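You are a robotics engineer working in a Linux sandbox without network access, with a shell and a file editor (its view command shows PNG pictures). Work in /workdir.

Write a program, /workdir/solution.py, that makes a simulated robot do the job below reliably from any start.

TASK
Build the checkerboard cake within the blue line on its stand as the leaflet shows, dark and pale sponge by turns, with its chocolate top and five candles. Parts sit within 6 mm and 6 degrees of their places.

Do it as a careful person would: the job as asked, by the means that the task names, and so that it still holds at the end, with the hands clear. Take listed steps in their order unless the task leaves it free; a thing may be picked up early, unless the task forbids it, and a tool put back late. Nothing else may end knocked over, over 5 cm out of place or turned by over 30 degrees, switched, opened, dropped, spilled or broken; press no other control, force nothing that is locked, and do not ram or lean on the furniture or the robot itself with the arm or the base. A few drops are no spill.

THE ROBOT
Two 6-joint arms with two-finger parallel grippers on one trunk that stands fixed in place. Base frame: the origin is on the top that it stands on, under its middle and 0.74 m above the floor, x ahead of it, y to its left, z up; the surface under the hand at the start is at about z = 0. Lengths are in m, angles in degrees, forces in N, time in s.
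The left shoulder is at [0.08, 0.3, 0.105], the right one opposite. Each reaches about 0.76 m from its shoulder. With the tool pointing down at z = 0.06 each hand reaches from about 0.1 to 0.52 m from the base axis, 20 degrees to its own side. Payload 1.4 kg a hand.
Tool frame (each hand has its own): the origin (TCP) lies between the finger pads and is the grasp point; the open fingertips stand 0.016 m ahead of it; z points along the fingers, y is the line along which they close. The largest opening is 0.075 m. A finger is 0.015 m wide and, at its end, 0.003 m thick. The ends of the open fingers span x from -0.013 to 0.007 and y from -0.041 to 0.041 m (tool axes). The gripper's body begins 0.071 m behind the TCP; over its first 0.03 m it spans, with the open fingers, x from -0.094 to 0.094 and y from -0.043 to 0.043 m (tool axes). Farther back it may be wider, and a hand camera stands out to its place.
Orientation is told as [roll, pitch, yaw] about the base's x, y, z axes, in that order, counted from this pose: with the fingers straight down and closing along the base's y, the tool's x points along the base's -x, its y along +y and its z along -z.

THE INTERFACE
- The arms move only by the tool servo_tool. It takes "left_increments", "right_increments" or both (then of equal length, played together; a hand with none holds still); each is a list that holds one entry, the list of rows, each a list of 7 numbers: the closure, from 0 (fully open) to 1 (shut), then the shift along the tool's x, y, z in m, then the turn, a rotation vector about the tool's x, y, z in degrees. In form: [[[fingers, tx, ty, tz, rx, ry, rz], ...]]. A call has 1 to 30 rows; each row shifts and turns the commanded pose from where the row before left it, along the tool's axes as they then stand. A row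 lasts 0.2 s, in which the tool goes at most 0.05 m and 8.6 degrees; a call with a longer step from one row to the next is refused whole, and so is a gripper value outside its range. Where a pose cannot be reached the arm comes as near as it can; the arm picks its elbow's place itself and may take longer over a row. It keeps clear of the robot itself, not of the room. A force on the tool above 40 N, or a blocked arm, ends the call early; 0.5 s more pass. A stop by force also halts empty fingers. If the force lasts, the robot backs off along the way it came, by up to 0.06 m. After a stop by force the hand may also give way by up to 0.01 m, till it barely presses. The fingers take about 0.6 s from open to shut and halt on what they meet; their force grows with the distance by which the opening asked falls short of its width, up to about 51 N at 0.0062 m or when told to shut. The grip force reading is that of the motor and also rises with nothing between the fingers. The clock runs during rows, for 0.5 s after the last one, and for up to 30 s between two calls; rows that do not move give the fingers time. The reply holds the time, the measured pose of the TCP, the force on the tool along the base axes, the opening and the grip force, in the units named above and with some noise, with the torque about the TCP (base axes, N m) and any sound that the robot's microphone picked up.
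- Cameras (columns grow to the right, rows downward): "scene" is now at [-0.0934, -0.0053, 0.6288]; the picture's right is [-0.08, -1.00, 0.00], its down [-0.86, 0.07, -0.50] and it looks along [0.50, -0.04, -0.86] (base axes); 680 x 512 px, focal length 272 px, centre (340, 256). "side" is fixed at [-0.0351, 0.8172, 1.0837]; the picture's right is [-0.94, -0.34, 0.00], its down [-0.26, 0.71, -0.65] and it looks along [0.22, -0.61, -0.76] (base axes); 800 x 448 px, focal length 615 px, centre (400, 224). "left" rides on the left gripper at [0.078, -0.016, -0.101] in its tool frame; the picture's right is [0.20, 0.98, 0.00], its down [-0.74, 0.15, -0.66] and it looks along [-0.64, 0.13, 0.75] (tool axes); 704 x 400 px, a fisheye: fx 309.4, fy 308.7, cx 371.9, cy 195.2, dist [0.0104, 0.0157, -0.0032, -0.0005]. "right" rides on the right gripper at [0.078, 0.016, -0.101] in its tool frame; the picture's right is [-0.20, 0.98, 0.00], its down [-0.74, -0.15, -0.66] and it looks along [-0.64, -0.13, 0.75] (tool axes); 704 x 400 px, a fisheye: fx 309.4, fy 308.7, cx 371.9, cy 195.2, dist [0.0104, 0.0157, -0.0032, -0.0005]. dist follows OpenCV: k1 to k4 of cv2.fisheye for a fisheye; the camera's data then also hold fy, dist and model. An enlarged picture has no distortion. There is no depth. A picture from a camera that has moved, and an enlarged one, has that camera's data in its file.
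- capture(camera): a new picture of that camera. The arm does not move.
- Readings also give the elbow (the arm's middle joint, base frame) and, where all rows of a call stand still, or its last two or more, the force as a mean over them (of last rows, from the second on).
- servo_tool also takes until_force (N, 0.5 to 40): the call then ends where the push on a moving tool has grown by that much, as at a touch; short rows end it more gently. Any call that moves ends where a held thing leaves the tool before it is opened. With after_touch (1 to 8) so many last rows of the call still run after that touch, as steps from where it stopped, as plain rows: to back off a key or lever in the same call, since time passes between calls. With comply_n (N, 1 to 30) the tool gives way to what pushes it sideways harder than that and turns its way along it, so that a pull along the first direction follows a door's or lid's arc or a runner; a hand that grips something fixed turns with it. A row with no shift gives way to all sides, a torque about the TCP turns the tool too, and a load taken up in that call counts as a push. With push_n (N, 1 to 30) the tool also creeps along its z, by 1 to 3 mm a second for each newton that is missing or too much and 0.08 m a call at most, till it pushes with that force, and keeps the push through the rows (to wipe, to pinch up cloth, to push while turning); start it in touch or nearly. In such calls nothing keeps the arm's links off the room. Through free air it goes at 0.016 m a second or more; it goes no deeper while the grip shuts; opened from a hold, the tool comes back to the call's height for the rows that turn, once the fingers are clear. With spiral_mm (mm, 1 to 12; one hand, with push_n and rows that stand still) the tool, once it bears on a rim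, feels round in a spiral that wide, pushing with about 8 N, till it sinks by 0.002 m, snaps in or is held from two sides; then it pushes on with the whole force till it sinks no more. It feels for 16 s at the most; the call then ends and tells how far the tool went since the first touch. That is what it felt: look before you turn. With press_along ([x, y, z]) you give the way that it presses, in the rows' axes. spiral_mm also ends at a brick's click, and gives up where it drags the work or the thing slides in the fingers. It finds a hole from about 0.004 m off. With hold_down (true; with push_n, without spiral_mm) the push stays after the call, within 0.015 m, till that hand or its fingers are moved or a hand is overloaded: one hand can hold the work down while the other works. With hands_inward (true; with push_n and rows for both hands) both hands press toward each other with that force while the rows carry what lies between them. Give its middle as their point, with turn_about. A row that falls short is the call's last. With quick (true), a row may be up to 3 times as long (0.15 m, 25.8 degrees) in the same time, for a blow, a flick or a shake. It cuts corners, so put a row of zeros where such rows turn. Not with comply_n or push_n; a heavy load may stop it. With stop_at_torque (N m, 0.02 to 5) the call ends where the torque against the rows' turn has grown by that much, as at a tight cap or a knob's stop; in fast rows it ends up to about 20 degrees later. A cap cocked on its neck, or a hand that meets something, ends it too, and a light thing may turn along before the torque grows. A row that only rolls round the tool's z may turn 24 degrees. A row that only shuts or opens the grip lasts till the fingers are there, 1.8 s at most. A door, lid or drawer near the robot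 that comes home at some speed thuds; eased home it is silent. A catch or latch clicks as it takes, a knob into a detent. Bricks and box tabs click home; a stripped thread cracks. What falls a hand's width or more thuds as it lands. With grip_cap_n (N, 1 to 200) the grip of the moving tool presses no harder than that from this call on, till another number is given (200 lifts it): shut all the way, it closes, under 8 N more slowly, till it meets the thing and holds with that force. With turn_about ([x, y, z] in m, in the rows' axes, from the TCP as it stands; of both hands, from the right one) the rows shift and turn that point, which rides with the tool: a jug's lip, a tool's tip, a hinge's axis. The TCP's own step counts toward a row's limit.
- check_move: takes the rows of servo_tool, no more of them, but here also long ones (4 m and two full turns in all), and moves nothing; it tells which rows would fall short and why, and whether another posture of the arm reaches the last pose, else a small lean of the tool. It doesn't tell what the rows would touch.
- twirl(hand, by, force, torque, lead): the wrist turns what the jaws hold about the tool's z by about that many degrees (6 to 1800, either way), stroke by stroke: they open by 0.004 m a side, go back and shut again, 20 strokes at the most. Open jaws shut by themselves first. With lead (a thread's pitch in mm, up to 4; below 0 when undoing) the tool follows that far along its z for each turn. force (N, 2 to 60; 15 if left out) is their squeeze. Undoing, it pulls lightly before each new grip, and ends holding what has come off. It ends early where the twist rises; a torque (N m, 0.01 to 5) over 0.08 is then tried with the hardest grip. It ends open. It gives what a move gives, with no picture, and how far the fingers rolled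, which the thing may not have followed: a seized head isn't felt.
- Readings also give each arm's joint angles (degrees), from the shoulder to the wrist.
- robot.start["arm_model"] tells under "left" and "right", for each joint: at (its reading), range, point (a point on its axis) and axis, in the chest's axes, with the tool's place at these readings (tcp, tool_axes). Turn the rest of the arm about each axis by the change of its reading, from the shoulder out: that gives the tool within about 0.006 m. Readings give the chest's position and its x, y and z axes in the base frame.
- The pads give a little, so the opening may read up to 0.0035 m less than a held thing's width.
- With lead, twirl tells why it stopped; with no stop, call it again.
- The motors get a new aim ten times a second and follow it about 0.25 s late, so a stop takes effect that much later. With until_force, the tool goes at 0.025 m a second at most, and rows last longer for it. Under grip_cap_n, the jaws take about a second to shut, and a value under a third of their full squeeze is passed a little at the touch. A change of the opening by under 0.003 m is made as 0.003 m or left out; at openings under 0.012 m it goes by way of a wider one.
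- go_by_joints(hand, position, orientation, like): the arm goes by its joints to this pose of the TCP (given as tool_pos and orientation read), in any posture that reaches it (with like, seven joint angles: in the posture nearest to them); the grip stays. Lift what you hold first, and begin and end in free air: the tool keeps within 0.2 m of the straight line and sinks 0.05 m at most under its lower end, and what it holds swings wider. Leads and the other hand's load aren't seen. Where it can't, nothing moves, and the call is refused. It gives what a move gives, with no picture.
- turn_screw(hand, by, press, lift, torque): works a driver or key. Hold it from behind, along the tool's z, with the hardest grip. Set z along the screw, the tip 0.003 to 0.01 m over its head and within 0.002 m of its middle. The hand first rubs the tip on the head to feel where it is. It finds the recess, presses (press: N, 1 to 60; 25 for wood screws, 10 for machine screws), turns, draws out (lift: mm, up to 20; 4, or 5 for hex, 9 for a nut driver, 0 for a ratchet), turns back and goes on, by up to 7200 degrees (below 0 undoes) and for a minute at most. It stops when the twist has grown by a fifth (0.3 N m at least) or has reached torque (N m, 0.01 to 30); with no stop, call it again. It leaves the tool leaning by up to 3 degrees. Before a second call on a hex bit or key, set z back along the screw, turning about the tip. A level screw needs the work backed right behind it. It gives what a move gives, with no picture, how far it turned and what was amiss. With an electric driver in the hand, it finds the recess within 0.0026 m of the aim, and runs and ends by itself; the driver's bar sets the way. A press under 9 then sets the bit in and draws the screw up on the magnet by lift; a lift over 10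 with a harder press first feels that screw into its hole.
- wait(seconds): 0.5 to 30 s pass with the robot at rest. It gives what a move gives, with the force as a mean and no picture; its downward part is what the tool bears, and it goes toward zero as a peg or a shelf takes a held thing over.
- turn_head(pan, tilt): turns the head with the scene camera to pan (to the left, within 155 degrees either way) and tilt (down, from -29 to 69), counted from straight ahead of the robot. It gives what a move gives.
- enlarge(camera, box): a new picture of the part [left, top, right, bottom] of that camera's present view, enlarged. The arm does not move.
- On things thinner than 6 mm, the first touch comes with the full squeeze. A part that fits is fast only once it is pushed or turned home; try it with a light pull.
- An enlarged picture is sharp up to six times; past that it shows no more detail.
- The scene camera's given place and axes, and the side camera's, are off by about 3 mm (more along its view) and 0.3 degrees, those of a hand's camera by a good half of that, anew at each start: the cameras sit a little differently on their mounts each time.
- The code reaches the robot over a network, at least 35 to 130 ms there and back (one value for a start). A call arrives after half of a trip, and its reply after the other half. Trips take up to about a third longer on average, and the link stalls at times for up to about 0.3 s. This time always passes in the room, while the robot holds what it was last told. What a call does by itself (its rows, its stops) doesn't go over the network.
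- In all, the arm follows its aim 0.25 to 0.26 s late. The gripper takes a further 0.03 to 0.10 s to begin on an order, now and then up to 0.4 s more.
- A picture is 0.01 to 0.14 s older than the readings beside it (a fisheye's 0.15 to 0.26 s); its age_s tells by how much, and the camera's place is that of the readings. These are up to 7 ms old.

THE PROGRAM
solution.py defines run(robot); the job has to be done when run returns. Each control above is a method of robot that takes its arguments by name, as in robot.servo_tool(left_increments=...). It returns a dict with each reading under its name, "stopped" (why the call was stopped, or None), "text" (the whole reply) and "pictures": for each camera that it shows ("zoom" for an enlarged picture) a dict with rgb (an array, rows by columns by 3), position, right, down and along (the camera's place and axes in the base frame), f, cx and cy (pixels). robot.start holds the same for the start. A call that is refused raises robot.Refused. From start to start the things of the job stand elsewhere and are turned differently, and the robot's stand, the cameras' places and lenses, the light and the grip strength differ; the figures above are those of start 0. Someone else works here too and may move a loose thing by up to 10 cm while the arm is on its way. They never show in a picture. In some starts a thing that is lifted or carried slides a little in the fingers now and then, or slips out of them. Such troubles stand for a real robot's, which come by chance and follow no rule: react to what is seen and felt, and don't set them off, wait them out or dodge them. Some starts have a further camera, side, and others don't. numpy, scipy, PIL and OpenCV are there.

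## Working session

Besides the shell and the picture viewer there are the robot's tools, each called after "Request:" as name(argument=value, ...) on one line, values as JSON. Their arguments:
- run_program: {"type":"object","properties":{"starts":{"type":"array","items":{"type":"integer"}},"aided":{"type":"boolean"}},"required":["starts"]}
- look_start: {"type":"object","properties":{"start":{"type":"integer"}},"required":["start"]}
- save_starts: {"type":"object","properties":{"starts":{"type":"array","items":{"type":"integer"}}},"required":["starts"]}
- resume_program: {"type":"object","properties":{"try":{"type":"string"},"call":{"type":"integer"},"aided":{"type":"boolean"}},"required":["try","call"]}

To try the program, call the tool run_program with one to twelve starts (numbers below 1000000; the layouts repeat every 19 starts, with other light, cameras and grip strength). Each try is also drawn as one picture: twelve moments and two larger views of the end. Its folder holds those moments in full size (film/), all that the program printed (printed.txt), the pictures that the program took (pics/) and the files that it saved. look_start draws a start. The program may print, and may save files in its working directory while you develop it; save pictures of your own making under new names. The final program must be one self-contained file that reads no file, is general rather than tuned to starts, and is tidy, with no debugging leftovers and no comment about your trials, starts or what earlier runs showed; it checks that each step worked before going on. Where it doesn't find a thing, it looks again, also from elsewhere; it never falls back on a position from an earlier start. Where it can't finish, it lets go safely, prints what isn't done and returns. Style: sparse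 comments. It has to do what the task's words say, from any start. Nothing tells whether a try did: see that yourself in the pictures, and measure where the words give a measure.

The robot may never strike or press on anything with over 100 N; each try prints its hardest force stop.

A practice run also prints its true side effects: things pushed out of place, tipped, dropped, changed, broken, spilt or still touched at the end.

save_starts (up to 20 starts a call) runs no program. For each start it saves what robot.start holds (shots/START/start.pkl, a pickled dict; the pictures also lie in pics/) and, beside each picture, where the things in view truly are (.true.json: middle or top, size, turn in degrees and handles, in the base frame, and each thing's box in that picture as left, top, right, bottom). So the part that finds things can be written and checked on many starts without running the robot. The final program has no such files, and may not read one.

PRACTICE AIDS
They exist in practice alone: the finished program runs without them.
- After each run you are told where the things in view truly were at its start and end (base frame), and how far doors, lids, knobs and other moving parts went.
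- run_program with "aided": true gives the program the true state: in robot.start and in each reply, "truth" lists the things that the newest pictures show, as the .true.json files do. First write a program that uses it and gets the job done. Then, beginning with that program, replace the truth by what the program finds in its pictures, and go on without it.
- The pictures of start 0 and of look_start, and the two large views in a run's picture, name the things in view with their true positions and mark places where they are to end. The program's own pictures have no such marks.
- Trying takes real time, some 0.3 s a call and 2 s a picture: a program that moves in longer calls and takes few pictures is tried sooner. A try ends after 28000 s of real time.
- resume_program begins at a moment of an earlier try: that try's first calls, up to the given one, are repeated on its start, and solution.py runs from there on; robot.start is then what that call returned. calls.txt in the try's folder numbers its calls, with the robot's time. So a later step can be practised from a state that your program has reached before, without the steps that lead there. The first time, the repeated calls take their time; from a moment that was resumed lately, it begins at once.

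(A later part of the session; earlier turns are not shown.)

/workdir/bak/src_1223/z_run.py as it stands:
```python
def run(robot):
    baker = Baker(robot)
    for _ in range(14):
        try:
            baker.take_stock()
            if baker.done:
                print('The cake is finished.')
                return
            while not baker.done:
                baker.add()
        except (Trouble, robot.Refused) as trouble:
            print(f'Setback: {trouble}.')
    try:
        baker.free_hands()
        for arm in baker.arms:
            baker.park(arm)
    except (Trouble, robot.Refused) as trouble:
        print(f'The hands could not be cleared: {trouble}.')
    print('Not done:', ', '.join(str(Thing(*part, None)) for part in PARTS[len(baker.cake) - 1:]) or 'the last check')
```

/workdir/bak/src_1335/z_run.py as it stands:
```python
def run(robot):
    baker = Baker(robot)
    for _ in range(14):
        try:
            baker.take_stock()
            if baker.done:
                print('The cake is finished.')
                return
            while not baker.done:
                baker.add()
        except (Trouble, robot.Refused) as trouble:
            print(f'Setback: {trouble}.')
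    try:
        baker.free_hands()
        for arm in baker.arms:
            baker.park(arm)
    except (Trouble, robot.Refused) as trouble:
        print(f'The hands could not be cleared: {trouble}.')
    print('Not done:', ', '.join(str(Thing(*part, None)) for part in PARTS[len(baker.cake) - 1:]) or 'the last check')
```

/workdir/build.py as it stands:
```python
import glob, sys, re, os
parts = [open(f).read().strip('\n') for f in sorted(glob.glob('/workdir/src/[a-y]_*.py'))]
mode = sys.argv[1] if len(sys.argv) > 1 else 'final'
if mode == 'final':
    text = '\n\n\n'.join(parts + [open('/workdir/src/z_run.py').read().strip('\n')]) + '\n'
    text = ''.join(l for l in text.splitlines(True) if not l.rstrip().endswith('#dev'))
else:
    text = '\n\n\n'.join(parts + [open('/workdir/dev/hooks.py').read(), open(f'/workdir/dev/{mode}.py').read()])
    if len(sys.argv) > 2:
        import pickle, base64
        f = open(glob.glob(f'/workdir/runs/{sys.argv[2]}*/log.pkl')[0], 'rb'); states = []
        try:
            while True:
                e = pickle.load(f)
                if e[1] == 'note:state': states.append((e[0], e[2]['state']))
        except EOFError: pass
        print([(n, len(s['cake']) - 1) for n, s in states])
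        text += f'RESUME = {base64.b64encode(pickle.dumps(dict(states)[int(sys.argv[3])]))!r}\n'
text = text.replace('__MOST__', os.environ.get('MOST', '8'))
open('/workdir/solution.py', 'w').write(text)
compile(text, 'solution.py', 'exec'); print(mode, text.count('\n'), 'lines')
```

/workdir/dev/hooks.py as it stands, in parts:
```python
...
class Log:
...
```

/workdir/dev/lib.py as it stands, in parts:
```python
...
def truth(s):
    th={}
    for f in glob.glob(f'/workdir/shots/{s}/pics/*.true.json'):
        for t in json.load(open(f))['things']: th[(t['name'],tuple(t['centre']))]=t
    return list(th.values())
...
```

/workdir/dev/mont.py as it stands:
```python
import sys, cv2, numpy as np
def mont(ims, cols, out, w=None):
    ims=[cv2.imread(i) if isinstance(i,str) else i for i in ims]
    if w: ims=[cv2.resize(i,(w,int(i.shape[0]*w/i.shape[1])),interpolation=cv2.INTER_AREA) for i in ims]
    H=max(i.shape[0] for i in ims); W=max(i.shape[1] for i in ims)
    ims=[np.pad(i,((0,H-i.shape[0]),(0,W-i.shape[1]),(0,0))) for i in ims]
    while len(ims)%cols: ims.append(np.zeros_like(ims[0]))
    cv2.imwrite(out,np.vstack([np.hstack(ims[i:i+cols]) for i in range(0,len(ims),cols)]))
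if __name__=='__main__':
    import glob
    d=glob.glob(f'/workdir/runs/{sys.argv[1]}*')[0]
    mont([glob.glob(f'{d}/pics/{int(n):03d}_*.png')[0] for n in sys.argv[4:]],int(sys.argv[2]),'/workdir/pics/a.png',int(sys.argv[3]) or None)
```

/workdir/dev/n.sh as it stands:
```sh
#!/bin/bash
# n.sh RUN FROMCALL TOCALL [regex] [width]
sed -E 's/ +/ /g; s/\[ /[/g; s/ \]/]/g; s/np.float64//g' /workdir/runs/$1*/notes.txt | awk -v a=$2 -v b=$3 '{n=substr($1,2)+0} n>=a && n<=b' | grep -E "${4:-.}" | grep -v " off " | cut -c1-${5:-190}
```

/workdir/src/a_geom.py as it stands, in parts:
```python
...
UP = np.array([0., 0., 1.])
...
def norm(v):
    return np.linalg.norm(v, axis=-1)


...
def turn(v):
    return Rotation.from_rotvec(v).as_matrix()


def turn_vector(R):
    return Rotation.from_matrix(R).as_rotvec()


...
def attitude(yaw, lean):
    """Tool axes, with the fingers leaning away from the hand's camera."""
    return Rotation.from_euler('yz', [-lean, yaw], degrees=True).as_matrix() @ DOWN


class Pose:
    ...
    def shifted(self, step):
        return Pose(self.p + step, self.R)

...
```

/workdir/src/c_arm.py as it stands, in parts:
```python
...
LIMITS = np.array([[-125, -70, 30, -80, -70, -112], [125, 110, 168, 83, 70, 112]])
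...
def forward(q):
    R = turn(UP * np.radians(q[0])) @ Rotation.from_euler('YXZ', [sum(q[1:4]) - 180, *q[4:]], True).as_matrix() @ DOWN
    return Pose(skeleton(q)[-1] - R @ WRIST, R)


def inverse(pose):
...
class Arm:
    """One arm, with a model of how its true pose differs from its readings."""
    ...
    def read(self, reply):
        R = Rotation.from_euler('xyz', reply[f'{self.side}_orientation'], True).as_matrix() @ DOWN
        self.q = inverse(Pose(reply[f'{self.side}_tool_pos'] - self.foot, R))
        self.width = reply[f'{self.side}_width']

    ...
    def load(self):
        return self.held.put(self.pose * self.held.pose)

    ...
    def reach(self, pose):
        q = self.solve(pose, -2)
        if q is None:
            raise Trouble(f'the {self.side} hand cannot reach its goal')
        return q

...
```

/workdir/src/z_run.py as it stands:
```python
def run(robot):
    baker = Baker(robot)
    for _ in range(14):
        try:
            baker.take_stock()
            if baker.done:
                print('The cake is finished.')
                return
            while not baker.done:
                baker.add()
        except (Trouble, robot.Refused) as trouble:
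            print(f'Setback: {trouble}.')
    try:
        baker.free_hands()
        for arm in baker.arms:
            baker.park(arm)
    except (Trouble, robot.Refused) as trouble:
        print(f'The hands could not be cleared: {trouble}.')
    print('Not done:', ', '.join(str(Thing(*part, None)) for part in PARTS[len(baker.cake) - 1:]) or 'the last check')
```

```bash
cd /workdir/dev; cat > grip.py <<'E'
import pickle,sys,glob,re
for run in sys.argv[2:]:
  for d in sorted(glob.glob(f'/workdir/runs/{run}')):
    notes=open(d+'/notes.txt').read().splitlines()
    ev=[];f=open(d+'/log.pkl','rb')
    try:
        while True:
            e=pickle.load(f)
            if not e[1].startswith('note'): ev.append(e)
    except EOFError: pass
    cur=None
    for l in notes:
        if ' PLAN ' in l: cur=l
        if 'gripped' in l and sys.argv[1] in cur:
            n=int(l.split()[0][1:]); side='left' if ' left ' in cur else 'right'
            out=[]
            for e in ev[n-4:n+8]:
                if e[1]=='servo_tool':
                    r=e[2][side+'_increments'][0]
                    out.append(f"{(1-r[0][0])*75.5:.1f}>{e[3][side+'_width']*1e3:.1f}/{e[3][side+'_grip_force']:.1f}")
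            print(d[-9:],n,cur.split('PLAN')[1][:18],' '.join(out))
E
python3 grip.py round '027*' '026*'
```

```text
27_start0 114  dark round right  66.0>65.9/0.0 66.0>65.9/0.1 38.2>37.8/1.0 38.2>37.8/1.2 38.2>37.8/1.0 38.2>37.8/1.3 38.2>37.8/0.9 38.2>37.8/1.1
27_start0 205  pale round right  66.0>65.6/0.2 66.0>65.6/0.2 38.2>39.4/3.4 38.2>38.7/5.0 38.2>38.7/4.9 38.2>38.7/4.8 38.2>38.7/4.7 38.2>38.7/4.8
27_start0 288  dark round right  66.0>65.6/0.1 66.0>65.6/0.1 38.2>38.1/0.2 38.2>38.1/1.6 38.2>38.1/1.3 38.2>38.1/1.9 38.2>38.1/1.8 38.2>38.1/1.7
27_start1 106  dark round right  66.0>65.9/0.1 38.2>36.7/5.9 38.2>36.7/6.3 38.2>36.7/6.4 38.2>36.7/6.1 38.2>36.7/6.8 38.2>36.7/6.1 38.2>36.7/7.1
7_start11 107  dark round right  66.0>65.9/0.0 66.0>65.9/0.1 38.2>38.6/4.6 38.2>38.6/4.3 38.2>38.6/4.3 38.2>38.6/5.1 38.2>38.6/4.5 38.2>38.6/4.9
7_start13 97  dark round right  66.0>65.9/0.1 66.0>65.9/0.1 38.2>37.6/6.0 38.2>37.6/6.3 38.2>37.6/6.3 38.2>37.6/6.3 38.2>37.6/6.2 38.2>37.6/5.6
7_start14 95  dark round right  66.0>65.5/0.1 66.0>65.5/0.0 38.2>39.4/3.8 38.2>39.4/3.5 38.2>39.4/4.8 38.2>39.4/3.3 38.2>39.4/3.6 38.2>39.4/4.5
7_start14 179  pale round right  66.0>65.0/0.0 66.0>65.0/0.0 38.2>37.9/5.8 38.2>37.9/6.5 38.2>37.9/6.1 38.2>37.9/5.2 38.2>37.9/5.9
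7_start14 266  dark round right  66.0>65.5/0.1 66.0>65.5/0.0 38.2>39.4/4.1 38.2>39.4/3.9 38.2>39.4/3.4 38.2>39.4/3.3 38.2>39.4/3.9
7_start17 83  dark round right  66.0>65.5/0.0 66.0>65.5/0.1 38.2>37.0/7.3 38.2>37.0/7.5 38.2>37.0/6.8 38.2>37.0/7.0 38.2>37.0/7.8
7_start17 159  pale round right  66.0>65.3/0.0 66.0>65.3/0.2 38.2>39.0/4.6 38.2>39.0/4.5 38.2>39.0/4.2 38.2>39.0/4.4
7_start17 239  dark round right  66.0>65.0/0.1 66.0>65.0/0.0 38.2>37.5/0.3 38.2>38.0/0.9 38.2>38.0/1.0 38.2>38.0/1.5 38.2>38.0/1.4
27_start3 117  dark round right  66.0>66.0/0.1 66.0>66.0/0.1 38.2>38.0/0.9 38.2>38.0/1.1 38.2>38.2/0.5 38.2>38.2/0.4 38.2>38.2/0.5 38.2>38.2/1.0
27_start3 207  pale round right  66.0>65.8/0.1 66.0>65.8/0.1 38.2>38.5/6.1 38.2>38.5/4.7 38.2>38.5/5.1 38.2>38.5/5.0 38.2>38.5/4.8 38.2>38.5/4.9
27_start3 291  dark round right  66.0>65.5/0.0 66.0>65.5/0.0 38.2>39.3/3.6 38.2>37.0/6.8 38.2>37.0/6.5 38.2>37.0/7.0 53.0>53.0/0.1 53.0>53.0/0.0 53.0>53.0/0.1
27_start3 315  dark round right  66.0>65.0/0.1 66.0>65.0/0.0 38.2>38.5/3.4 38.2>38.5/4.5 38.2>38.5/4.8 38.2>38.5/5.3 38.2>38.5/4.7 38.2>38.5/4.7
27_start5 94  dark round right  66.0>65.8/0.0 66.0>65.8/0.1 38.2>38.4/4.3 38.2>38.6/5.0 38.2>38.6/4.7 38.2>38.6/4.7 38.2>38.6/4.2 38.2>38.6/4.8
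27_start5 175  pale round right  66.0>65.5/0.1 38.2>36.1/6.3 38.2>37.8/0.5 38.2>37.8/1.0 38.2>37.8/0.4 38.2>37.8/0.5 38.2>37.8/0.3 38.2>37.8/1.0
27_start5 259  dark round right  66.0>65.8/0.0 66.0>65.8/0.0 38.2>37.5/6.6 38.2>37.5/7.5 38.2>37.5/7.1 38.2>37.5/7.0 38.2>37.5/7.2
27_start7 92  dark round right  66.0>65.8/0.0 38.2>36.5/5.7 38.2>36.5/6.5 38.2>36.5/6.4 38.2>36.5/6.1 38.2>36.5/6.6 38.2>36.5/5.6 38.2>36.5/7.0
27_start7 167  pale round right  66.0>65.5/0.1 66.0>65.5/0.1 38.2>38.3/5.2 38.2>38.3/5.0 38.2>38.3/5.0 38.2>38.3/5.3 38.2>38.3/5.2 38.2>38.3/4.8
27_start7 275  dark round right  66.0>65.3/0.1 66.0>65.3/0.2 38.2>39.4/4.1 38.2>39.4/3.5 38.2>39.4/4.5 38.2>39.4/3.8 38.2>39.4/3.9
27_start8 88  dark round right  66.0>66.1/0.0 66.0>66.1/0.1 38.2>38.8/4.3 38.2>38.8/4.7 38.2>38.8/4.2 38.2>38.8/4.4 38.2>38.8/4.4 38.2>38.8/4.8
27_start8 173  pale round right  66.0>65.7/0.1 38.2>39.5/4.1 38.2>39.5/3.3 38.2>38.4/5.2 38.2>38.4/4.7 38.2>38.4/4.8
27_start8 304  dark round right  66.0>65.4/0.1 66.0>65.4/0.0 38.2>37.2/7.1 38.2>37.2/7.3 38.2>37.2/6.9 38.2>37.2/6.9 38.2>37.2/7.1 38.2>37.2/6.8
27_start9 145  dark round right  66.0>65.8/0.1 66.0>65.8/0.0 38.2>38.6/4.2 38.2>38.7/4.9 38.2>38.7/4.8 38.2>38.7/5.1 38.2>38.7/4.7 38.2>38.7/4.2
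26_start0 108  dark round right  66.0>65.9/0.0 0.0>36.5/1.2 0.0>33.6/6.7 0.0>33.6/6.2 0.0>33.6/6.2 0.0>33.6/6.5 0.0>33.6/6.2 0.0>33.6/6.3 0.0>33.6/6.0
26_start0 220  pale round right  66.0>65.6/0.0 0.0>36.2/10.1 0.0>33.3/5.8 0.0>33.6/6.7 0.0>33.6/6.5 0.0>33.6/6.8 0.0>33.6/6.8 0.0>33.6/6.9
26_start0 335  dark round right  66.0>65.9/0.0 0.0>36.5/16.6 0.0>36.5/6.4 0.0>36.5/6.6 0.0>36.5/6.3 0.0>36.5/6.8 0.0>36.5/6.9 0.0>36.5/6.8
26_start0 414  dark round right  66.0>65.6/0.0 0.0>38.1/3.6 0.0>38.1/4.2 0.0>38.1/4.6 0.0>38.1/3.8 0.0>38.1/4.5 0.0>38.1/3.5 0.0>38.1/4.1
26_start0 452  dark round right  66.0>65.3/0.0 0.0>38.4/3.7 0.0>38.4/3.9 0.0>38.4/4.1 0.0>38.4/3.5 0.0>38.4/3.7 0.0>38.4/3.3 0.0>38.4/4.4
26_start0 537  dark round right  66.0>65.6/0.2 66.0>65.6/0.1 0.0>38.7/4.7 0.0>38.7/4.1 0.0>38.7/4.8 0.0>38.7/4.4 0.0>38.7/4.7 0.0>38.7/5.0 0.0>38.7/5.0
6_start14 85  dark round right  66.0>66.0/0.1 0.0>38.4/4.5 0.0>38.4/5.3 0.0>38.4/4.7 0.0>38.4/4.9 0.0>38.4/4.7 0.0>38.4/4.3 0.0>38.4/5.1
6_start14 177  pale round right  66.0>66.0/0.0 66.0>66.0/0.0 0.0>37.9/6.4 0.0>37.9/6.3 0.0>37.9/6.0 0.0>37.9/6.0 0.0>37.9/6.7 0.0>37.9/6.1 0.0>37.9/5.8
26_start3 136  dark round right  66.0>66.0/0.0 0.0>38.0/6.9 0.0>37.7/6.2 0.0>37.7/6.5 0.0>37.7/6.0 0.0>37.7/6.0 0.0>37.7/5.9
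26_start3 238  dark round right  66.0>65.8/0.0 0.0>38.0/7.4 0.0>37.7/6.0 0.0>37.7/6.3 0.0>37.7/6.7 0.0>37.7/6.2 0.0>37.7/6.4
26_start3 293  dark round right  66.0>65.8/0.1 0.0>35.7/4.2 0.0>34.0/6.0 0.0>34.0/6.2 0.0>34.0/5.8 0.0>34.0/5.9 0.0>34.0/5.4 0.0>34.0/6.4 0.0>34.0/5.4
26_start3 377  dark round right  66.0>66.0/0.1 0.0>39.5/4.5 0.0>39.5/3.9 0.0>39.5/3.7 0.0>39.5/4.1 0.0>39.5/3.7 0.0>39.5/4.0 0.0>39.5/4.5
26_start3 465  dark round right  66.0>65.5/0.1 0.0>40.3/3.7 0.0>40.3/3.2 0.0>40.3/2.3 0.0>40.3/3.5 0.0>40.3/3.6 0.0>40.3/2.9 0.0>40.3/3.4
26_start8 81  dark round right  66.0>66.1/0.0 0.0>37.6/6.2 0.0>37.6/5.7 0.0>37.6/6.3 0.0>37.6/6.0 0.0>37.6/5.7 0.0>37.6/5.9 0.0>37.6/6.1
26_start8 189  pale round right  66.0>65.4/0.2 0.0>36.9/6.4 0.0>36.9/7.2 0.0>36.9/7.0 0.0>35.3/6.3 0.0>35.3/5.9 0.0>35.3/6.0 0.0>35.3/6.7
26_start8 273  pale round right  66.0>65.4/0.0 66.0>65.4/0.1 0.0>37.2/9.0 0.0>36.5/7.3 0.0>36.5/7.0 0.0>36.5/7.0 0.0>36.5/7.0 0.0>36.5/7.1 0.0>36.5/7.1
26_start8 391  dark round right  66.0>65.4/0.0 66.0>65.4/0.0 0.0>38.4/5.1 0.0>38.4/4.9 0.0>38.4/4.9 0.0>38.4/4.6 0.0>38.4/5.2 0.0>38.4/4.3 0.0>38.4/4.7
26_start8 481  dark round right  66.0>65.4/0.0 0.0>38.4/4.6 0.0>38.4/5.2 0.0>38.4/5.1 0.0>38.4/5.4 0.0>38.4/5.3 0.0>38.4/5.4 0.0>38.4/4.9
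26_start8 571  dark round right  66.0>65.4/0.0 66.0>65.4/0.0 0.0>35.0/2.0 0.0>35.3/5.8 0.0>35.3/5.3 0.0>35.3/5.9 0.0>35.3/6.0 0.0>35.3/5.8 0.0>35.3/6.5
```

```bash
cd /workdir; for s in 11 13; do echo "== $s"; dev/n.sh 027_start$s 0 30 "survey|small" 150; dev/n.sh 027_start$s 120 200 "survey|small|TROUBLE|seat|stray|review|PLAN| error| down" 170 | head -50; done
```

```text
== 11
c8 p7 survey 0 4 77.17
c10 p8 survey 1 2 77.17
c12 p9 survey 2 1 77.17
c15 p10 survey 3 0 77.17
c16 p10 dark small ring [224.1 -305. 0.] 0.0 | true [217. -297. 27.] t0 miss [7.1 -8. -14.]
c16 p10 pale small ring [294.6 127.8 14.] 0.0 | true [292. 130. 27.] t0 miss [2.6 -2.2 0.]
c16 p10 pale small ring [178.5 -438.1 7.3] 9.98 | true [176. -435. 21.] t10 miss [0.2 -2.8 -0.9]
c121 p51 error [-0.4 -0.6 -0.9] 0.93 | true rel [0. 0. 30.] t0
c123 p52 down [0.9 -0.7 0.2] 1.25 17.67 | true rel [1. -1. 18.] t0
c127 p53 seat 0.83 49.0 [-0.1 0. 1.5] 1.67 [100. 100. 100.] | true [417. -71. 67.] t0 miss [0.3 -0.1 3.]
c127 p53 [476s cpu 18] PLAN pale large ring left 0.97 lean 24.0 None
c142 p58 error [-3.1 5.9 6.4] 1.94 | true rel [-1. 8. 12.] t2
c149 p60 error [-2.4 -1.1 -2.1] 0.52 | true rel [0. 2. 5.] t0
c152 p61 error [-0.3 0.1 -0.7] 0.34 | true rel [2. 3. 6.] t0
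c154 p62 down [0.7 -0.4 1.3] 0.45 -1.0 | true rel [3. 2. 0.] t0
c158 p63 seat 0.87 104.1 [2.2 2.1 0.6] 0.62 [100.] | true [420. -68. 93.] t0 miss [1.5 -1.1 4.3]
c158 p63 TROUBLE the pale large ring has not stayed in its place
c163 p65 seat 0.96 152.77 [2. 1.9 0.5] 0.2 [100.] | true [420. -68. 93.] t0 miss [0.7 -2.9 0.5]
c165 p66 survey 0 2 77.5
c167 p67 survey 1 2 77.5
c169 p68 survey 2 1 77.5
c172 p69 survey 3 0 74.07
c173 p69 dark small ring [224.1 -305. 0.] 0.0 | true [217. -297. 27.] t0 miss [7.1 -8. -14.]
c173 p69 pale small ring [178.2 -437.7 7.9] 10.15 | true [176. -435. 21.] t10 miss [-0.1 -2.6 -0.3]
c173 p69 TROUBLE no dark small ring is within reach
c177 p71 seat 0.0 0.0 [0. 0. -0.] 0.0 [100. 28.7] | true [217. -297. 27.] t0 miss [204.3 226. 66.]
c177 p71 review pale large ring 1.0
c179 p72 survey 0 2 79.95
c181 p73 survey 1 2 79.95
c183 p74 survey 2 1 79.95
c186 p75 survey 3 0 78.37
c187 p75 dark small ring [224. -304.9 0.] 0.0 | true [217. -297. 27.] t0 miss [7. -7.9 -14.]
c187 p75 pale small ring [178.1 -437.7 7.9] 9.85 | true [176. -435. 21.] t10 miss [-0.1 -2.6 -0.3]
c187 p75 TROUBLE no dark small ring is within reach
c191 p77 seat 0.0 0.0 [-0. 0. 0.] 0.0 [100. 28.7] | true [217. -297. 27.] t0 miss [204.3 226. 66.]
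c191 p77 review pale large ring 1.0
c193 p78 survey 0 2 74.62
c195 p79 survey 1 2 74.62
c197 p80 survey 2 1 74.62
c200 p81 survey 3 0 67.4
== 13
c8 p7 survey 0 4 49.59
c10 p8 survey 1 2 49.59
c12 p9 survey 2 0 78.62
c12 p9 pale small ring [282.8 144.9 14.] 0.0 | true [286. 143. 27.] t0 miss [-3.2 1.9 0.]
c12 p9 dark small ring [188.5 -314.6 3.4] 11.66 | true [183. -316. 22.] t12 miss [2.8 1.3 -5.9]
c12 p9 pale small ring [274.5 -437. 14.] 0.0 | true [275. -442. 27.] t0 miss [-0.5 5. -0.]
c131 p55 error [3. 2.6 6.3] 2.22 | true rel [2. 1. 12.] t2
c138 p57 error [-0.7 -1.1 -3.9] 0.54 | true rel [-1. -2. 2.] t2
c143 p58 error [-0.7 -0.1 -2.] 0.76 | true rel [0. 0. 4.] t2
c145 p59 down [2. -0.1 2.7] 0.86 -1.0 | true rel [1. -1. 1.] t1
c149 p60 seat 0.92 115.45 [0.6 0.1 0.8] 0.63 [100.] | true [413. -57. 93.] t0 miss [-4.3 5.7 5.3]
c149 p60 TROUBLE no dark small ring is within reach
c154 p62 seat 0.0 0.0 [0. 0. 0.] 0.0 [100. 23.1] | true [183. -316. 22.] t12 miss [227.2 263.5 71.]
c154 p62 review pale large ring 1.0
c156 p63 survey 0 2 39.96
c158 p64 survey 1 2 39.96
c160 p65 survey 2 0 73.65
c160 p65 dark small ring [188.2 -314.5 3.7] 11.51 | true [183. -316. 22.] t12 miss [2.6 1.4 -5.5]
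c160 p65 pale small ring [274. -436.8 14.] 0.0 | true [275. -442. 27.] t0 miss [-1. 5.2 -0.]
c160 p65 TROUBLE no dark small ring is within reach
c164 p67 seat 0.0 0.0 [-0. 0. 0.] 0.0 [100. 23.1] | true [183. -316. 22.] t12 miss [227.3 263.5 71.]
c164 p67 review pale large ring 1.0
c166 p68 survey 0 2 47.89
c168 p69 survey 1 2 47.89
c170 p70 survey 2 0 76.51
c170 p70 dark small ring [188.4 -314.6 3.6] 11.7 | true [183. -316. 22.] t12 miss [2.8 1.4 -5.7]
c170 p70 pale small ring [274.2 -436.8 14.] 0.0 | true [275. -442. 27.] t0 miss [-0.8 5.2 0.]
c170 p70 TROUBLE no dark small ring is within reach
```

```bash
cd /workdir; sed -E 's/ +/ /g; s/\[ /[/g; s/ \]/]/g' runs/027_start1/notes.txt | awk '{n=substr($1,2)+0} n>=150 && n<=200' | cut -c1-200 | tail -32
```

```text
c182 p72 candle? [241. -168. 19.] 1.01 0.76 85.95
c182 p72 candle? [250. -124.5 19.] 0.71 0.44 40.18
c182 p72 candle? [271. -511.5 19.] 0.63 0.18 17.0
c182 p72 survey 2 1 69.72
c185 p73 candle? [241. -168. 19.] 1.04 0.79 90.53
c185 p73 candle? [250. -124.5 19.] 0.7 0.41 37.18
c185 p73 survey 3 1 69.72
c188 p74 candle? [241. -168. 19.] 1.0 0.76 86.17
c188 p74 candle? [250. -124.5 19.] 0.71 0.4 36.65
c188 p74 survey 4 0 77.67
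c189 p74 dark round [307.3 -231.8 14.] 0.0 | true [312. -230. 27.] t0 miss [-4.7 -1.8 0.]
c189 p74 dark large ring [447.9 124.6 14.] 0.0 | true [452. 125. 27.] t0 miss [-4.1 -0.4 0.]
c189 p74 dark top [438.5 -399.7 14.] 0.0 | true [442. -400. 26.] t0 miss [-3.5 0.3 0.]
c189 p74 pale small ring [218.4 -467.9 14.] 0.0 | true [224. -469. 27.] t0 miss [-5.6 1.1 0.]
c189 p74 pale round [381.3 -210.3 14.] 0.0 | true [386. -212. 27.] t0 miss [-4.7 1.7 0.]
c189 p74 candle [241. -168. 19.] 0.0 | true [244. -170. 54.] t0 miss [-3. 2. 0.]
c189 p74 candle [242.5 6. 19.] 0.0 | true [244. 10. 54.] t0 miss [-1.5 -4. 0.]
c189 p74 dark small ring [164.9 -295.3 10.2] 8.9 | true [169. -298. 20.] t9 miss [-6.1 2.7 3.1]
c189 p74 candle [241. -126. 19.] 0.0 | true [244. -125. 54.] t0 miss [-3. -1. 0.]
c189 p74 candle [241. -81. 19.] 0.0 | true [244. -80. 54.] t0 miss [-3. -1. 0.]
c189 p74 candle [242.5 -36. 19.] 0.0 | true [244. -35. 54.] t0 miss [-1.5 -1. 0.]
c189 p74 [672s cpu 30] PLAN dark small ring right 3.31 lean 16.0 None
c191 p75 locate dark small ring 0.92 155.88 [-2.3 0.3 -1.2] [-7. 0.] [0.1 0.2 0.3] | true [169. -298. 20.] t9 miss [-8. 3. 1.9]
c192 p75 off [12.3 -0.5 35.6] [-0.1 -7.6 -4.6 2. -0.3 -0.1] [0.2 -2.5 -2.5 2.5 0.2 -0.3]
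c193 p75 off [11.7 -0. 35.7] [0.1 -7.8 -4.6 2.2 -0.2 0.1] [0.2 -2.5 -2.5 2.5 0.1 -0.4]
c194 p75 off [11.9 1.1 35.1] [0.7 -7.5 -4.6 1.9 -0.2 -0.8] [0.3 -2.5 -2.5 2.5 -0. -0.3]
c195 p75 off [12.7 0.5 35.7] [0. -7.6 -4.7 1.9 0. 0.1] [0.7 -2.5 -2.5 2.5 -0.2 -0.8]
c196 p76 locate dark small ring 0.9 150.37 [2.2 -4.3 0.7] [-7.4 0.5] [0.1 0.2 0.2] | true [169. -298. 20.] t9 miss [-5.9 -1.2 2.6]
c197 p76 off [15.4 0.3 36.5] [-0.5 -8.2 -4.5 2.7 0.5 0.6] [0.7 -2.5 -2.5 2.5 -0.2 -0.7]
c198 p76 off [15. -0.2 36.4] [-0.5 -8.1 -4.5 2.8 0.3 0.6] [0.4 -2.5 -2.5 2.5 0.1 -0.4]
c199 p76 off [15.2 1.1 36.8] [0.4 -8.4 -4.5 2.6 0.1 -0.3] [0.1 -2.5 -2.5 2.5 0.3 -0.1]
c200 p76 off [14.9 0.8 36.8] [-0.2 -8.1 -4.6 2.9 0.4 0.5] [0.3 -2.5 -2.5 2.5 0.3 -0.3]
```

```bash
cd /workdir; ls runs/027_start1/film | head -20; sed -n '190,200p' runs/027_start1/calls.txt | cut -c1-200; cat > dev/ev.py <<'E'
import pickle,glob
def events(run):
    ev=[];f=open(glob.glob(f'/workdir/runs/{run}')[0]+'/log.pkl','rb')
    try:
        while True: ev.append(pickle.load(f))
    except EOFError: pass
    return ev
def calls(run): return [e for e in events(run) if not e[1].startswith('note')]
E
cd dev; python3 - <<'E'
from ev import *
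c=calls('027_start1')
for n in (190,192,195,197,200): print(n,c[n][1],c[n][3].get('right_joint angles'),c[n][3].get('right_tool_pos'),c[n][3].get('right_orientation'),c[n][3].get('right_force'),c[n][3].get('stopped'))
print(c[0][3]['arm_model']['right'])
E
cat t3.py | head -40
```

```text
00_0s.png
01_32s.png
02_52s.png
03_82s.png
04_110s.png
05_129s.png
06_167s.png
07_199s.png
08_257s.png
09_325s.png
10_382s.png
11_464s.png
190 373.3 s servo_tool
191 373.4 s capture
192 376.4 s servo_tool
193 379.2 s servo_tool
194 382.0 s servo_tool
195 384.8 s servo_tool
196 384.9 s capture
197 388.4 s servo_tool
198 391.1 s servo_tool
199 393.9 s servo_tool
200 396.8 s servo_tool
190 servo_tool [-0.2, -55.5, 0.0, 141.0, 79.3, 73.7, -98.3] [0.1727, -0.2958, 0.0979] [-17.9, -13.3, 102.3] [0.0, -3.5, 1.5] None
192 servo_tool [1.1, -53.5, 0.0, 143.9, 76.0, 74.9, -96.3] [0.1755, -0.2965, 0.0824] [-15.5, -13.1, 101.0] [0.3, -0.2, 1.2] None
195 servo_tool [1.2, -53.4, 0.0, 143.9, 76.0, 74.6, -96.6] [0.1759, -0.2955, 0.0825] [-15.6, -13.3, 101.4] [-1.0, 0.5, -0.4] None
197 servo_tool [-0.8, -52.4, 0.0, 149.3, 70.0, 74.5, -98.5] [0.1832, -0.2995, 0.0581] [-15.7, -12.9, 101.3] [-0.9, -0.6, -0.1] None
200 servo_tool [-0.7, -52.5, 0.0, 149.2, 70.3, 74.5, -98.7] [0.1827, -0.299, 0.0584] [-15.5, -12.9, 101.5] [-0.4, -0.5, 0.8] None
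{'at': [0.42, 26.44, 0.0, 71.94, 83.41, 89.63, 0.32], 'range': [[-148.0, 173.0], [-88.0, 118.0], [0.0, 0.0], [2.0, 175.0], [-88.0, 88.0], [2.0, 178.0], [-118.0, 118.0]], 'point': [[0.06, -0.3, -0.0409], [0.08, -0.2998, 0.0], [0.08, -0.2998, 0.0], [0.1975, -0.299, 0.2364], [0.4486, -0.2971, 0.2601], [0.4858, -0.2969, 0.1849], [0.4452, -0.2969, 0.1508]], 'axis': [[0.0, 0.0, 1.0], [-0.0073, 1.0, 0.0], [0.0, 0.0, 0.0], [-0.0073, 1.0, 0.0], [-0.0073, 1.0, 0.0], [-0.9995, -0.0073, 0.0312], [-0.0313, 0.0063, -0.9995]], 'slides': [False, False, False, False, False, False, False], 'tcp': [0.3972, -0.2962, 0.0213], 'tool_axes': [[-0.9995, -0.0017, 0.0313], [-0.0015, 1.0, 0.0063], [-0.0313, 0.0063, -0.9995]]}
from lib import *
import time
def world(s):
    b=Baker(Fake(s))
    for t in truth(s):
        k,tone=NAMES[t['name']]; p=np.r_[t['centre'][:2],t['centre'][2]-{'stand': -.02, 'top': .012, 'candle': .035}.get(k, .013)]
        (b.cake if k=='stand' else b.loose).append(Thing(k,tone,Pose(p,turn(np.array([0,-np.radians(t['tilt']),0])))))
    b.spots=[t.pose.p for t in b.loose if abs(t.pose.p[2]-BOARD_Z)<1e-4]
    return b
if __name__=='__main__':
  for s in map(int,sys.argv[1:]):
    b=world(s); out=[]; t0=time.time()
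    while len(b.cake)<16 and len(out)<20:
        kind,tone=PARTS[len(b.cake)-1]
        g=b.goal(); goal=g.shifted(max(STOPS[kind][-1],0)*UP)
        cost,plan,spot=min((b.route(t,goal) for t in b.loose if (t.kind,t.tone)==(kind,tone)),key=lambda r:r[0]); thing=plan.thing
        if plan.arm: plan.arm.sightings=[1]; out.append('%s%s%.1f/%.0f%s'%(kind[0],plan.arm.side[0].upper(),cost,angle(plan.grip.axis,-UP),' RELAY'*bool(spot)))
        else: out.append(kind+' NONE')
        if spot: thing.pose=spot; continue
        b.loose.remove(thing); b.cake.append(thing.put(g))
        if kind=='top': b.holes=np.argsort(-norm(g.at(HOLES)-b.arms[0].foot))
    print(s,' '.join(out),'%.0fs'%(time.time()-t0),flush=True)
```

View /workdir/runs/027_start1/film.png

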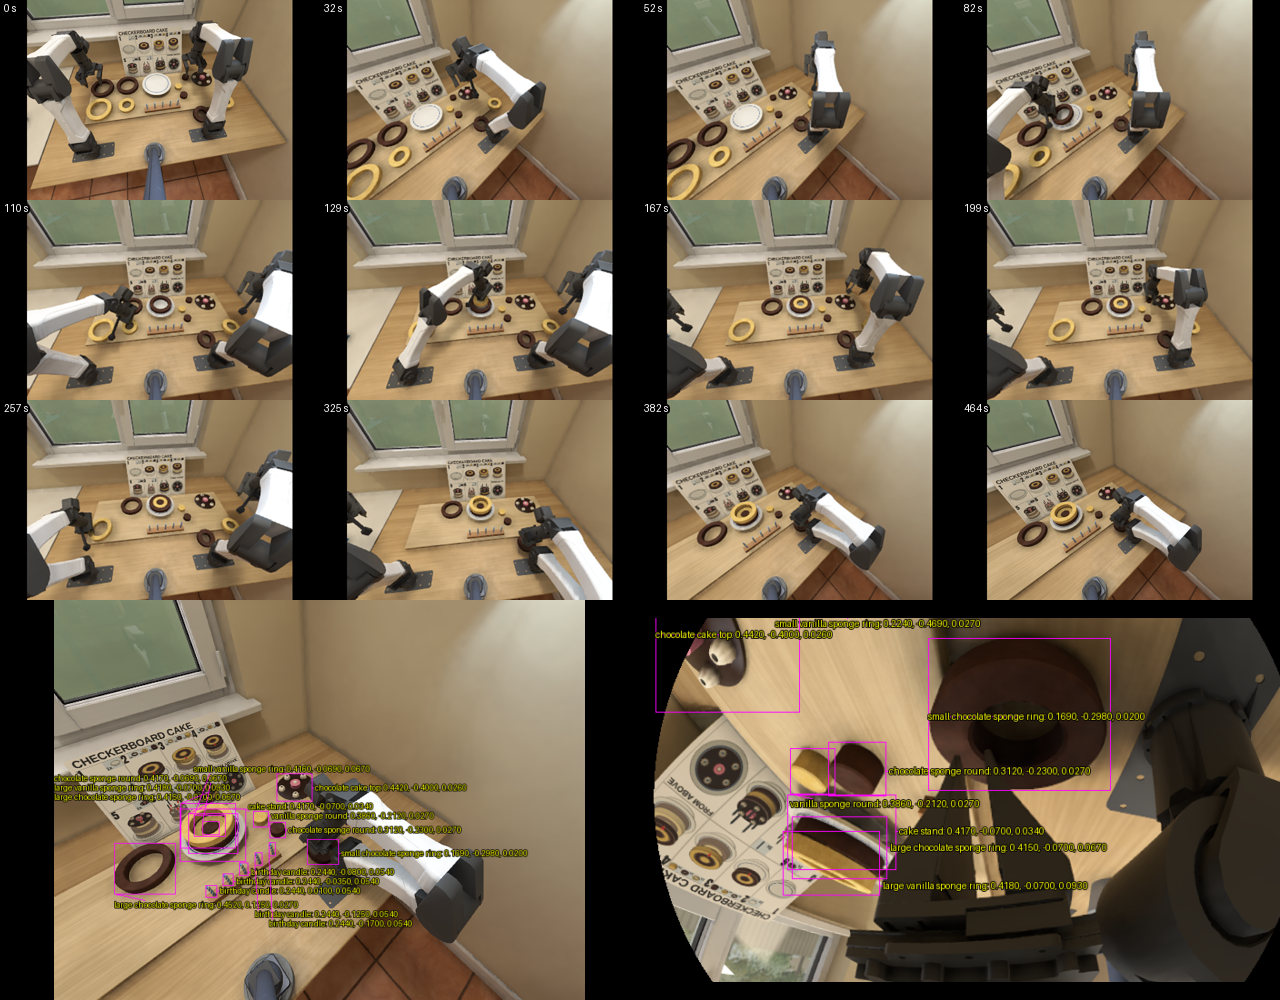

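```bash
cd /workdir/dev; cat lib.py | head -40; ls ../shots | tr '\n' ' '; python3 - <<'E'
from lib import *
for s in range(19):
    T=truth(s)
    print(s,[ (t['name'][:11],np.round(np.array(t['centre'])*1e3).astype(int).tolist(),t['tilt'],int(1e3*norm(np.array(t['centre'][:2])-[.06,-.3]))) for t in T if 'small' in t['name'] and t['centre'][1]<-.2], [int(t['centre'][0]*1e3) for t in T if 'stand' in t['name']])
E
```

```text
import glob, json, pickle, sys
exec("\n".join(open(f).read() for f in sorted(glob.glob("/workdir/src/[a-y]_*.py"))+["/workdir/dev/hooks.py"]))
np.set_printoptions(precision=2,suppress=True,linewidth=200)
from mont import mont
def loadpic(f):
    if isinstance(f, tuple): f = glob.glob(f'/workdir/runs/{f[0]:03d}*/pics/{f[1]:03d}_*.png')[0]
    d = json.load(open(f[:-4] + '.json')); d['rgb'] = cv2.imread(f)[..., ::-1].copy(); return d
def draw(view, things, others=(), im=None, k=1):
    if im is None:
        im = view.rgb[..., ::-1].copy(); im[view.free == 0] = im[view.free == 0] // 2 + np.uint8([40, 0, 0])
        im = cv2.resize(im, None, fx=k, fy=k, interpolation=cv2.INTER_CUBIC)
    d = match(view, things, others, 0.001)
    uv = view.project(d[:, :3]); e = ((uv - d[:, 3:5]) * d[:, 5:7]).sum(1)
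    for u, c, r in zip(uv, d[:, 7], e):
        cv2.circle(im, tuple(np.int32(np.round(((u + .5) * k - .5) * 16))), 14, (0, 255, 0) if c > .5 and abs(r) < 1 else (0, 0, 255), -1, cv2.LINE_AA, 4)
    return im
NAMES={'birthday candle':('candle',None),'cake stand':('stand',None),'chocolate cake top':('top','dark'),'chocolate sponge round':('round','dark'),'vanilla sponge round':('round','pale'),'large chocolate sponge ring':('large','dark'),'large vanilla sponge ring':('large','pale'),'small chocolate sponge ring':('small','dark'),'small vanilla sponge ring':('small','pale')}
def truth(s):
    th={}
    for f in glob.glob(f'/workdir/shots/{s}/pics/*.true.json'):
        for t in json.load(open(f))['things']: th[(t['name'],tuple(t['centre']))]=t
    return list(th.values())
class Fake:
    Refused=Exception
    def __init__(s,n): s.start=pickle.load(open(f'/workdir/shots/{n%19}/start.pkl','rb'))
def load(d):
    out = []
    with open(rundir(d) + '/log.pkl', 'rb') as f:
        while True:
            try: out.append(pickle.load(f))
            except EOFError: return out
def rundir(d): return sorted(glob.glob(f'/workdir/runs/{d}') or glob.glob(f'/workdir/runs/{d}*'))[0]
def pics(d): return sorted(glob.glob(rundir(d)+'/pics/*.png'),key=lambda f:(int(f.split('/')[-1].split('_')[0]),f))
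0 1 10 11 12 13 14 15 16 17 18 2 3 4 5 6 7 8 9 0 [('small vanil', [241, -476, 27], 0, 252), ('small choco', [220, -331, 27], 0, 162)] [417]
1 [('small vanil', [224, -469, 27], 0, 235), ('small choco', [169, -298, 20], 9, 109)] [417]
2 [('small vanil', [214, -625, 27], 0, 359), ('small choco', [221, -487, 27], 0, 246)] [416]
3 [('small vanil', [223, -454, 27], 0, 224), ('small choco', [276, -323, 27], 0, 217)] [416]
4 [('small vanil', [237, -458, 27], 0, 237), ('small choco', [203, -331, 25], 16, 146)] [417]
5 [('small vanil', [254, -676, 27], 0, 423), ('small choco', [164, -530, 13], 0, 252)] [417]
6 [('small vanil', [231, -669, 27], 0, 406), ('small choco', [145, -498, 13], 0, 215)] [417]
7 [('small vanil', [190, -498, 23], 13, 236), ('small choco', [190, -362, 22], 12, 144)] [417]
8 [('small vanil', [190, -579, 23], 13, 307), ('small choco', [166, -431, 20], 9, 168)] [415]
9 [('small vanil', [240, -515, 27], 0, 280), ('small choco', [277, -385, 27], 0, 233)] [417]
10 [('small vanil', [277, -455, 27], 0, 266), ('small choco', [201, -332, 25], 15, 144)] [417]
11 [('small vanil', [176, -435, 21], 10, 177), ('small choco', [217, -297, 27], 0, 157)] [417]
12 [('small vanil', [191, -464, 23], 13, 209), ('small choco', [206, -309, 26], 17, 146)] [417]
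13 [('small vanil', [275, -442, 27], 0, 257), ('small choco', [183, -316, 22], 12, 124)] [412]
14 [('small vanil', [148, -456, 13], 0, 179), ('small choco', [186, -610, 22], 12, 334)] [417]
15 [('small vanil', [247, -650, 27], 0, 396), ('small choco', [150, -486, 13], 0, 206)] [417]
16 [('small vanil', [244, -671, 27], 0, 414), ('small choco', [151, -487, 13], 0, 207)] [417]
17 [('small vanil', [146, -483, 13], 0, 202), ('small choco', [173, -635, 21], 10, 353)] [417]
18 [('small vanil', [276, -438, 27], 0, 256), ('small choco', [275, -318, 27], 0, 215)] [412]
```

```bash
cd /workdir/dev; cat > x_reach.py <<'E'
@guarded
def run(robot):
    robot = Log(robot)
    arm = Arm(robot, 'right')
    rng = np.random.default_rng(int(robot.start['right_tool_pos'][2] * 1e5) + int(robot.start['right_tool_pos'][0] * 1e4))
    here = forward(arm.q)
    out = []
    while len(out) < 260:
        r, z = rng.uniform(0.09, 0.19), rng.uniform(0.005, 0.06)
        R = turn(np.radians([0, rng.uniform(-22, 35), 0])) @ attitude(rng.uniform(-110, 110), rng.uniform(-10, 30))
        S = turn(UP * np.radians(rng.uniform(-40, 20)))
        goal = Pose(0 * UP, S) * Pose([r, 0, z], R)
        q = inverse(goal)
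        if not ((q > LIMITS[0] - [0, 15, 0, 4, 10, 4]).all() and (q < LIMITS[1] + [0, 0, 6, 4, 10, 4]).all()): continue
        poses = [here, goal.shifted(S @ [0.1, 0, 0.06]), goal]
        rows = [[0.8, *s.p.tolist(), *np.degrees(turn_vector(s.R)).tolist()] for s in (a.inverse() * b for a, b in zip(poses, poses[1:]))]
        try: rep = robot.check_move(right_increments=[rows])
        except robot.Refused as e: rep = {'text': 'REFUSED ' + str(e)}
        out.append((q, {k: v for k, v in rep.items() if k != 'pictures'}))
    pickle.dump(out, open('reach.pkl', 'wb'))
E
cd ..; python3 build.py x_reach
```

```text
x_reach 1502 lines
```

Request:
run_program(starts=[1,13,11])

```text
start 1: the program ran to its end; ended at 21 s after 260 calls; force stops 0; side effects: none; picture: runs/028_start1/film.png
truly, at the start (base frame, m): cake stand middle [0.417, -0.07, 0.034], turned -90.0 degrees; chocolate sponge round middle [0.312, -0.23, 0.027], turned -90.0 degrees; small vanilla sponge ring middle [0.224, -0.469, 0.027], turned -146.0 degrees; large chocolate sponge ring middle [0.454, 0.29, 0.027], turned -90.0 degrees; vanilla sponge round middle [0.386, -0.212, 0.027], turned -46.0 degrees; small chocolate sponge ring middle [0.169, -0.298, 0.02], turned 84.0 degrees; large vanilla sponge ring middle [0.29, 0.29, 0.027], turned -90.0 degrees; chocolate sponge round middle [0.464, -0.284, 0.027], turned 1.0 degrees; small vanilla sponge ring middle [0.292, 0.13, 0.027], turned -90.0 degrees; large chocolate sponge ring middle [0.452, 0.125, 0.027], turned -90.0 degrees; chocolate cake top middle [0.442, -0.4, 0.026], turned -90.0 degrees; birthday candle middle [0.244, 0.01, 0.054], turned -90.0 degrees; birthday candle middle [0.244, -0.035,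 0.054], turned -90.0 degrees; birthday candle middle [0.244, -0.08, 0.054], turned -90.0 degrees; birthday candle middle [0.244, -0.125, 0.054], turned -90.0 degrees; birthday candle middle [0.244, -0.17, 0.054], turned -90.0 degrees
truly, at the end (base frame, m): cake stand middle [0.417, -0.07, 0.034], turned -90.0 degrees; chocolate sponge round middle [0.312, -0.23, 0.027], turned -90.0 degrees; small vanilla sponge ring middle [0.224, -0.469, 0.027], turned -146.0 degrees; large chocolate sponge ring middle [0.454, 0.29, 0.027], turned -90.0 degrees; vanilla sponge round middle [0.386, -0.212, 0.027], turned -46.0 degrees; small chocolate sponge ring middle [0.169, -0.298, 0.02], turned 84.0 degrees; large vanilla sponge ring middle [0.29, 0.29, 0.027], turned -90.0 degrees; chocolate sponge round middle [0.464, -0.284, 0.027], turned 1.0 degrees; small vanilla sponge ring middle [0.292, 0.13, 0.027], turned -90.0 degrees; large chocolate sponge ring middle [0.452, 0.125, 0.027], turned -90.0 degrees; chocolate cake top middle [0.442, -0.4, 0.026], turned -90.0 degrees; birthday candle middle [0.244, 0.01, 0.054], turned -90.0 degrees; birthday candle middle [0.244, -0.035, 0.054], turned -90.0 degrees; birthday candle middle [0.244, -0.08, 0.054], turned -90.0 degrees; birthday candle middle [0.244, -0.125, 0.054], turned -90.0 degrees; birthday candle middle [0.244, -0.17, 0.054], turned -90.0 degrees

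start 13: the program ran to its end; ended at 36 s after 260 calls; force stops 0; side effects: none; picture: runs/028_start13/film.png
truly, at the start (base frame, m): cake stand middle [0.412, -0.056, 0.034], turned -90.0 degrees; chocolate sponge round middle [0.308, -0.217, 0.027], turned -90.0 degrees; small vanilla sponge ring middle [0.275, -0.442, 0.027], turned -90.0 degrees; large chocolate sponge ring middle [0.447, 0.304, 0.027], turned -90.0 degrees; vanilla sponge round middle [0.393, -0.216, 0.027], turned -90.0 degrees; small chocolate sponge ring middle [0.183, -0.316, 0.022], turned -55.0 degrees; large vanilla sponge ring middle [0.283, 0.303, 0.027], turned -90.0 degrees; chocolate sponge round middle [0.467, -0.214, 0.027], turned 28.0 degrees; small vanilla sponge ring middle [0.286, 0.143, 0.027], turned -90.0 degrees; large chocolate sponge ring middle [0.446, 0.139, 0.027], turned -90.0 degrees; chocolate cake top middle [0.439, -0.386, 0.026], turned -90.0 degrees; birthday candle middle [0.239, 0.023, 0.054], turned -90.0 degrees; birthday candle middle [0.239, -0.022, 0.054], turned -90.0 degrees; birthday candle middle [0.239, -0.067, 0.054], turned -90.0 degrees; birthday candle middle [0.24, -0.112, 0.054], turned -90.0 degrees; birthday candle middle [0.24, -0.157, 0.054], turned -90.0 degrees
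truly, at the end (base frame, m): cake stand middle [0.412, -0.056, 0.034], turned -90.0 degrees; chocolate sponge round middle [0.308, -0.217, 0.027], turned -90.0 degrees; small vanilla sponge ring middle [0.275, -0.442, 0.027], turned -90.0 degrees; large chocolate sponge ring middle [0.447, 0.304, 0.027], turned -90.0 degrees; vanilla sponge round middle [0.393, -0.216, 0.027], turned -90.0 degrees; small chocolate sponge ring middle [0.183, -0.316, 0.022], turned -55.0 degrees; large vanilla sponge ring middle [0.283, 0.303, 0.027], turned -90.0 degrees; chocolate sponge round middle [0.467, -0.214, 0.027], turned 28.0 degrees; small vanilla sponge ring middle [0.286, 0.143, 0.027], turned -90.0 degrees; large chocolate sponge ring middle [0.446, 0.139, 0.027], turned -90.0 degrees; chocolate cake top middle [0.439, -0.386, 0.026], turned -90.0 degrees; birthday candle middle [0.239, 0.023, 0.054], turned -90.0 degrees; birthday candle middle [0.239, -0.022, 0.054], turned -90.0 degrees; birthday candle middle [0.239, -0.067, 0.054], turned -90.0 degrees; birthday candle middle [0.24, -0.112, 0.054], turned -90.0 degrees; birthday candle middle [0.24, -0.157, 0.054], turned -90.0 degrees

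start 11: the program ran to its end; ended at 10 s after 260 calls; force stops 0; side effects: none; picture: runs/028_start11/film.png
truly, at the start (base frame, m): cake stand middle [0.417, -0.07, 0.034], turned -90.0 degrees; chocolate sponge round middle [0.312, -0.23, 0.027], turned -90.0 degrees; small vanilla sponge ring middle [0.176, -0.435, 0.021], turned 161.0 degrees; large chocolate sponge ring middle [0.454, 0.29, 0.027], turned -90.0 degrees; vanilla sponge round middle [0.381, -0.214, 0.027], turned -26.0 degrees; small chocolate sponge ring middle [0.217, -0.297, 0.027], turned -176.0 degrees; large vanilla sponge ring middle [0.29, 0.29, 0.027], turned -90.0 degrees; chocolate sponge round middle [0.483, -0.259, 0.027], turned 140.0 degrees; small vanilla sponge ring middle [0.292, 0.13, 0.027], turned -90.0 degrees; large chocolate sponge ring middle [0.452, 0.125, 0.027], turned -90.0 degrees; chocolate cake top middle [0.442, -0.4, 0.026], turned -90.0 degrees; birthday candle middle [0.244, 0.01, 0.054], turned -90.0 degrees; birthday candle middle [0.244, -0.035, 0.054], turned -90.0 degrees; birthday candle middle [0.244, -0.08, 0.054], turned -90.0 degrees; birthday candle middle [0.244, -0.125, 0.054], turned -90.0 degrees; birthday candle middle [0.244, -0.17, 0.054], turned -90.0 degrees
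truly, at the end (base frame, m): cake stand middle [0.417, -0.07, 0.034], turned -90.0 degrees; chocolate sponge round middle [0.312, -0.23, 0.027], turned -90.0 degrees; small vanilla sponge ring middle [0.176, -0.435, 0.021], turned 161.0 degrees; large chocolate sponge ring middle [0.454, 0.29, 0.027], turned -90.0 degrees; vanilla sponge round middle [0.381, -0.214, 0.027], turned -26.0 degrees; small chocolate sponge ring middle [0.217, -0.297, 0.027], turned -176.0 degrees; large vanilla sponge ring middle [0.29, 0.29, 0.027], turned -90.0 degrees; chocolate sponge round middle [0.483, -0.259, 0.027], turned 140.0 degrees; small vanilla sponge ring middle [0.292, 0.13, 0.027], turned -90.0 degrees; large chocolate sponge ring middle [0.452, 0.125, 0.027], turned -90.0 degrees; chocolate cake top middle [0.442, -0.4, 0.026], turned -90.0 degrees; birthday candle middle [0.244, 0.01, 0.054], turned -90.0 degrees; birthday candle middle [0.244, -0.035, 0.054], turned -90.0 degrees; birthday candle middle [0.244, -0.08, 0.054], turned -90.0 degrees; birthday candle middle [0.244, -0.125, 0.054], turned -90.0 degrees; birthday candle middle [0.244, -0.17, 0.054], turned -90.0 degrees
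```

```bash
cd /workdir/dev; python3 - <<'E'
import pickle,glob,re,collections
D=sum((pickle.load(open(f,'rb')) for f in glob.glob('../runs/028*/reach.pkl')),[])
print(D[0][1].keys())
C=collections.Counter(re.sub(r'-?\d+\.?\d*','#',d[1]['text']) for d in D)
for t,n in C.most_common(12): print(n,t[:500])
for d in D[:6]: print(d[0].round(),d[1]['text'][:400])
E
```

```text
dict_keys(['stopped', 'text', 'right hand would fall short'])
414 every row is in reach
204 right hand would fall short: row # (row #: the arm would meet the robot's body; short by # m and # degrees; no clear posture reaches the last pose from here; it does with the tool turned by [#, #, #] degrees about the base axes)
60 right hand would fall short: row # (row #: the arm would meet the robot's body; short by # m and # degrees; no clear posture reaches the last pose from here)
56 right hand would fall short: row # (row #: joint # at its end (# is at the shoulder); short by # m and # degrees; another posture of the arm reaches the last pose)
40 right hand would fall short: row #, # (row #: joint # at its end (# is at the shoulder); short by # m and # degrees; another posture of the arm reaches the last pose)
4 right hand would fall short: row #, # (row #: joint # at its end (# is at the shoulder); short by # m and # degrees; no clear posture reaches the last pose from here; it does with the tool turned by [#, #, #] degrees about the base axes)
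1 right hand would fall short: row #, # (row #: the arm would meet the robot's body; short by # m and # degrees; no clear posture reaches the last pose from here)
1 right hand would fall short: row # (row #: joint # at its end (# is at the shoulder); short by # m and # degrees; no clear posture reaches the last pose from here; it does with the tool turned by [#, #, #] degrees about the base axes)
[ 18. -61. 159.  57.  -4.  -7.] right hand would fall short: row 2 (row 2: the arm would meet the robot's body; short by 0.102 m and 0.0 degrees; no clear posture reaches the last pose from here)
[-38. -12. 138.  52.  -7. -52.] every row is in reach
[ 15.   7. 130.  75.   4.  27.] right hand would fall short: row 1 (row 1: joint 4 at its end (1 is at the shoulder); short by 0.094 m and 34.0 degrees; another posture of the arm reaches the last pose)
[-17.  -8. 137.  70. -21. -87.] every row is in reach
[-31.  -6. 140.  60.   1.   9.] right hand would fall short: row 2 (row 2: the arm would meet the robot's body; short by 0.03 m and 0.0 degrees; no clear posture reaches the last pose from here; it does with the tool turned by [6.0, 14.0, 1.0] degrees about the base axes)
[-18. -21. 140.  51.  -8. -26.] every row is in reach
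```

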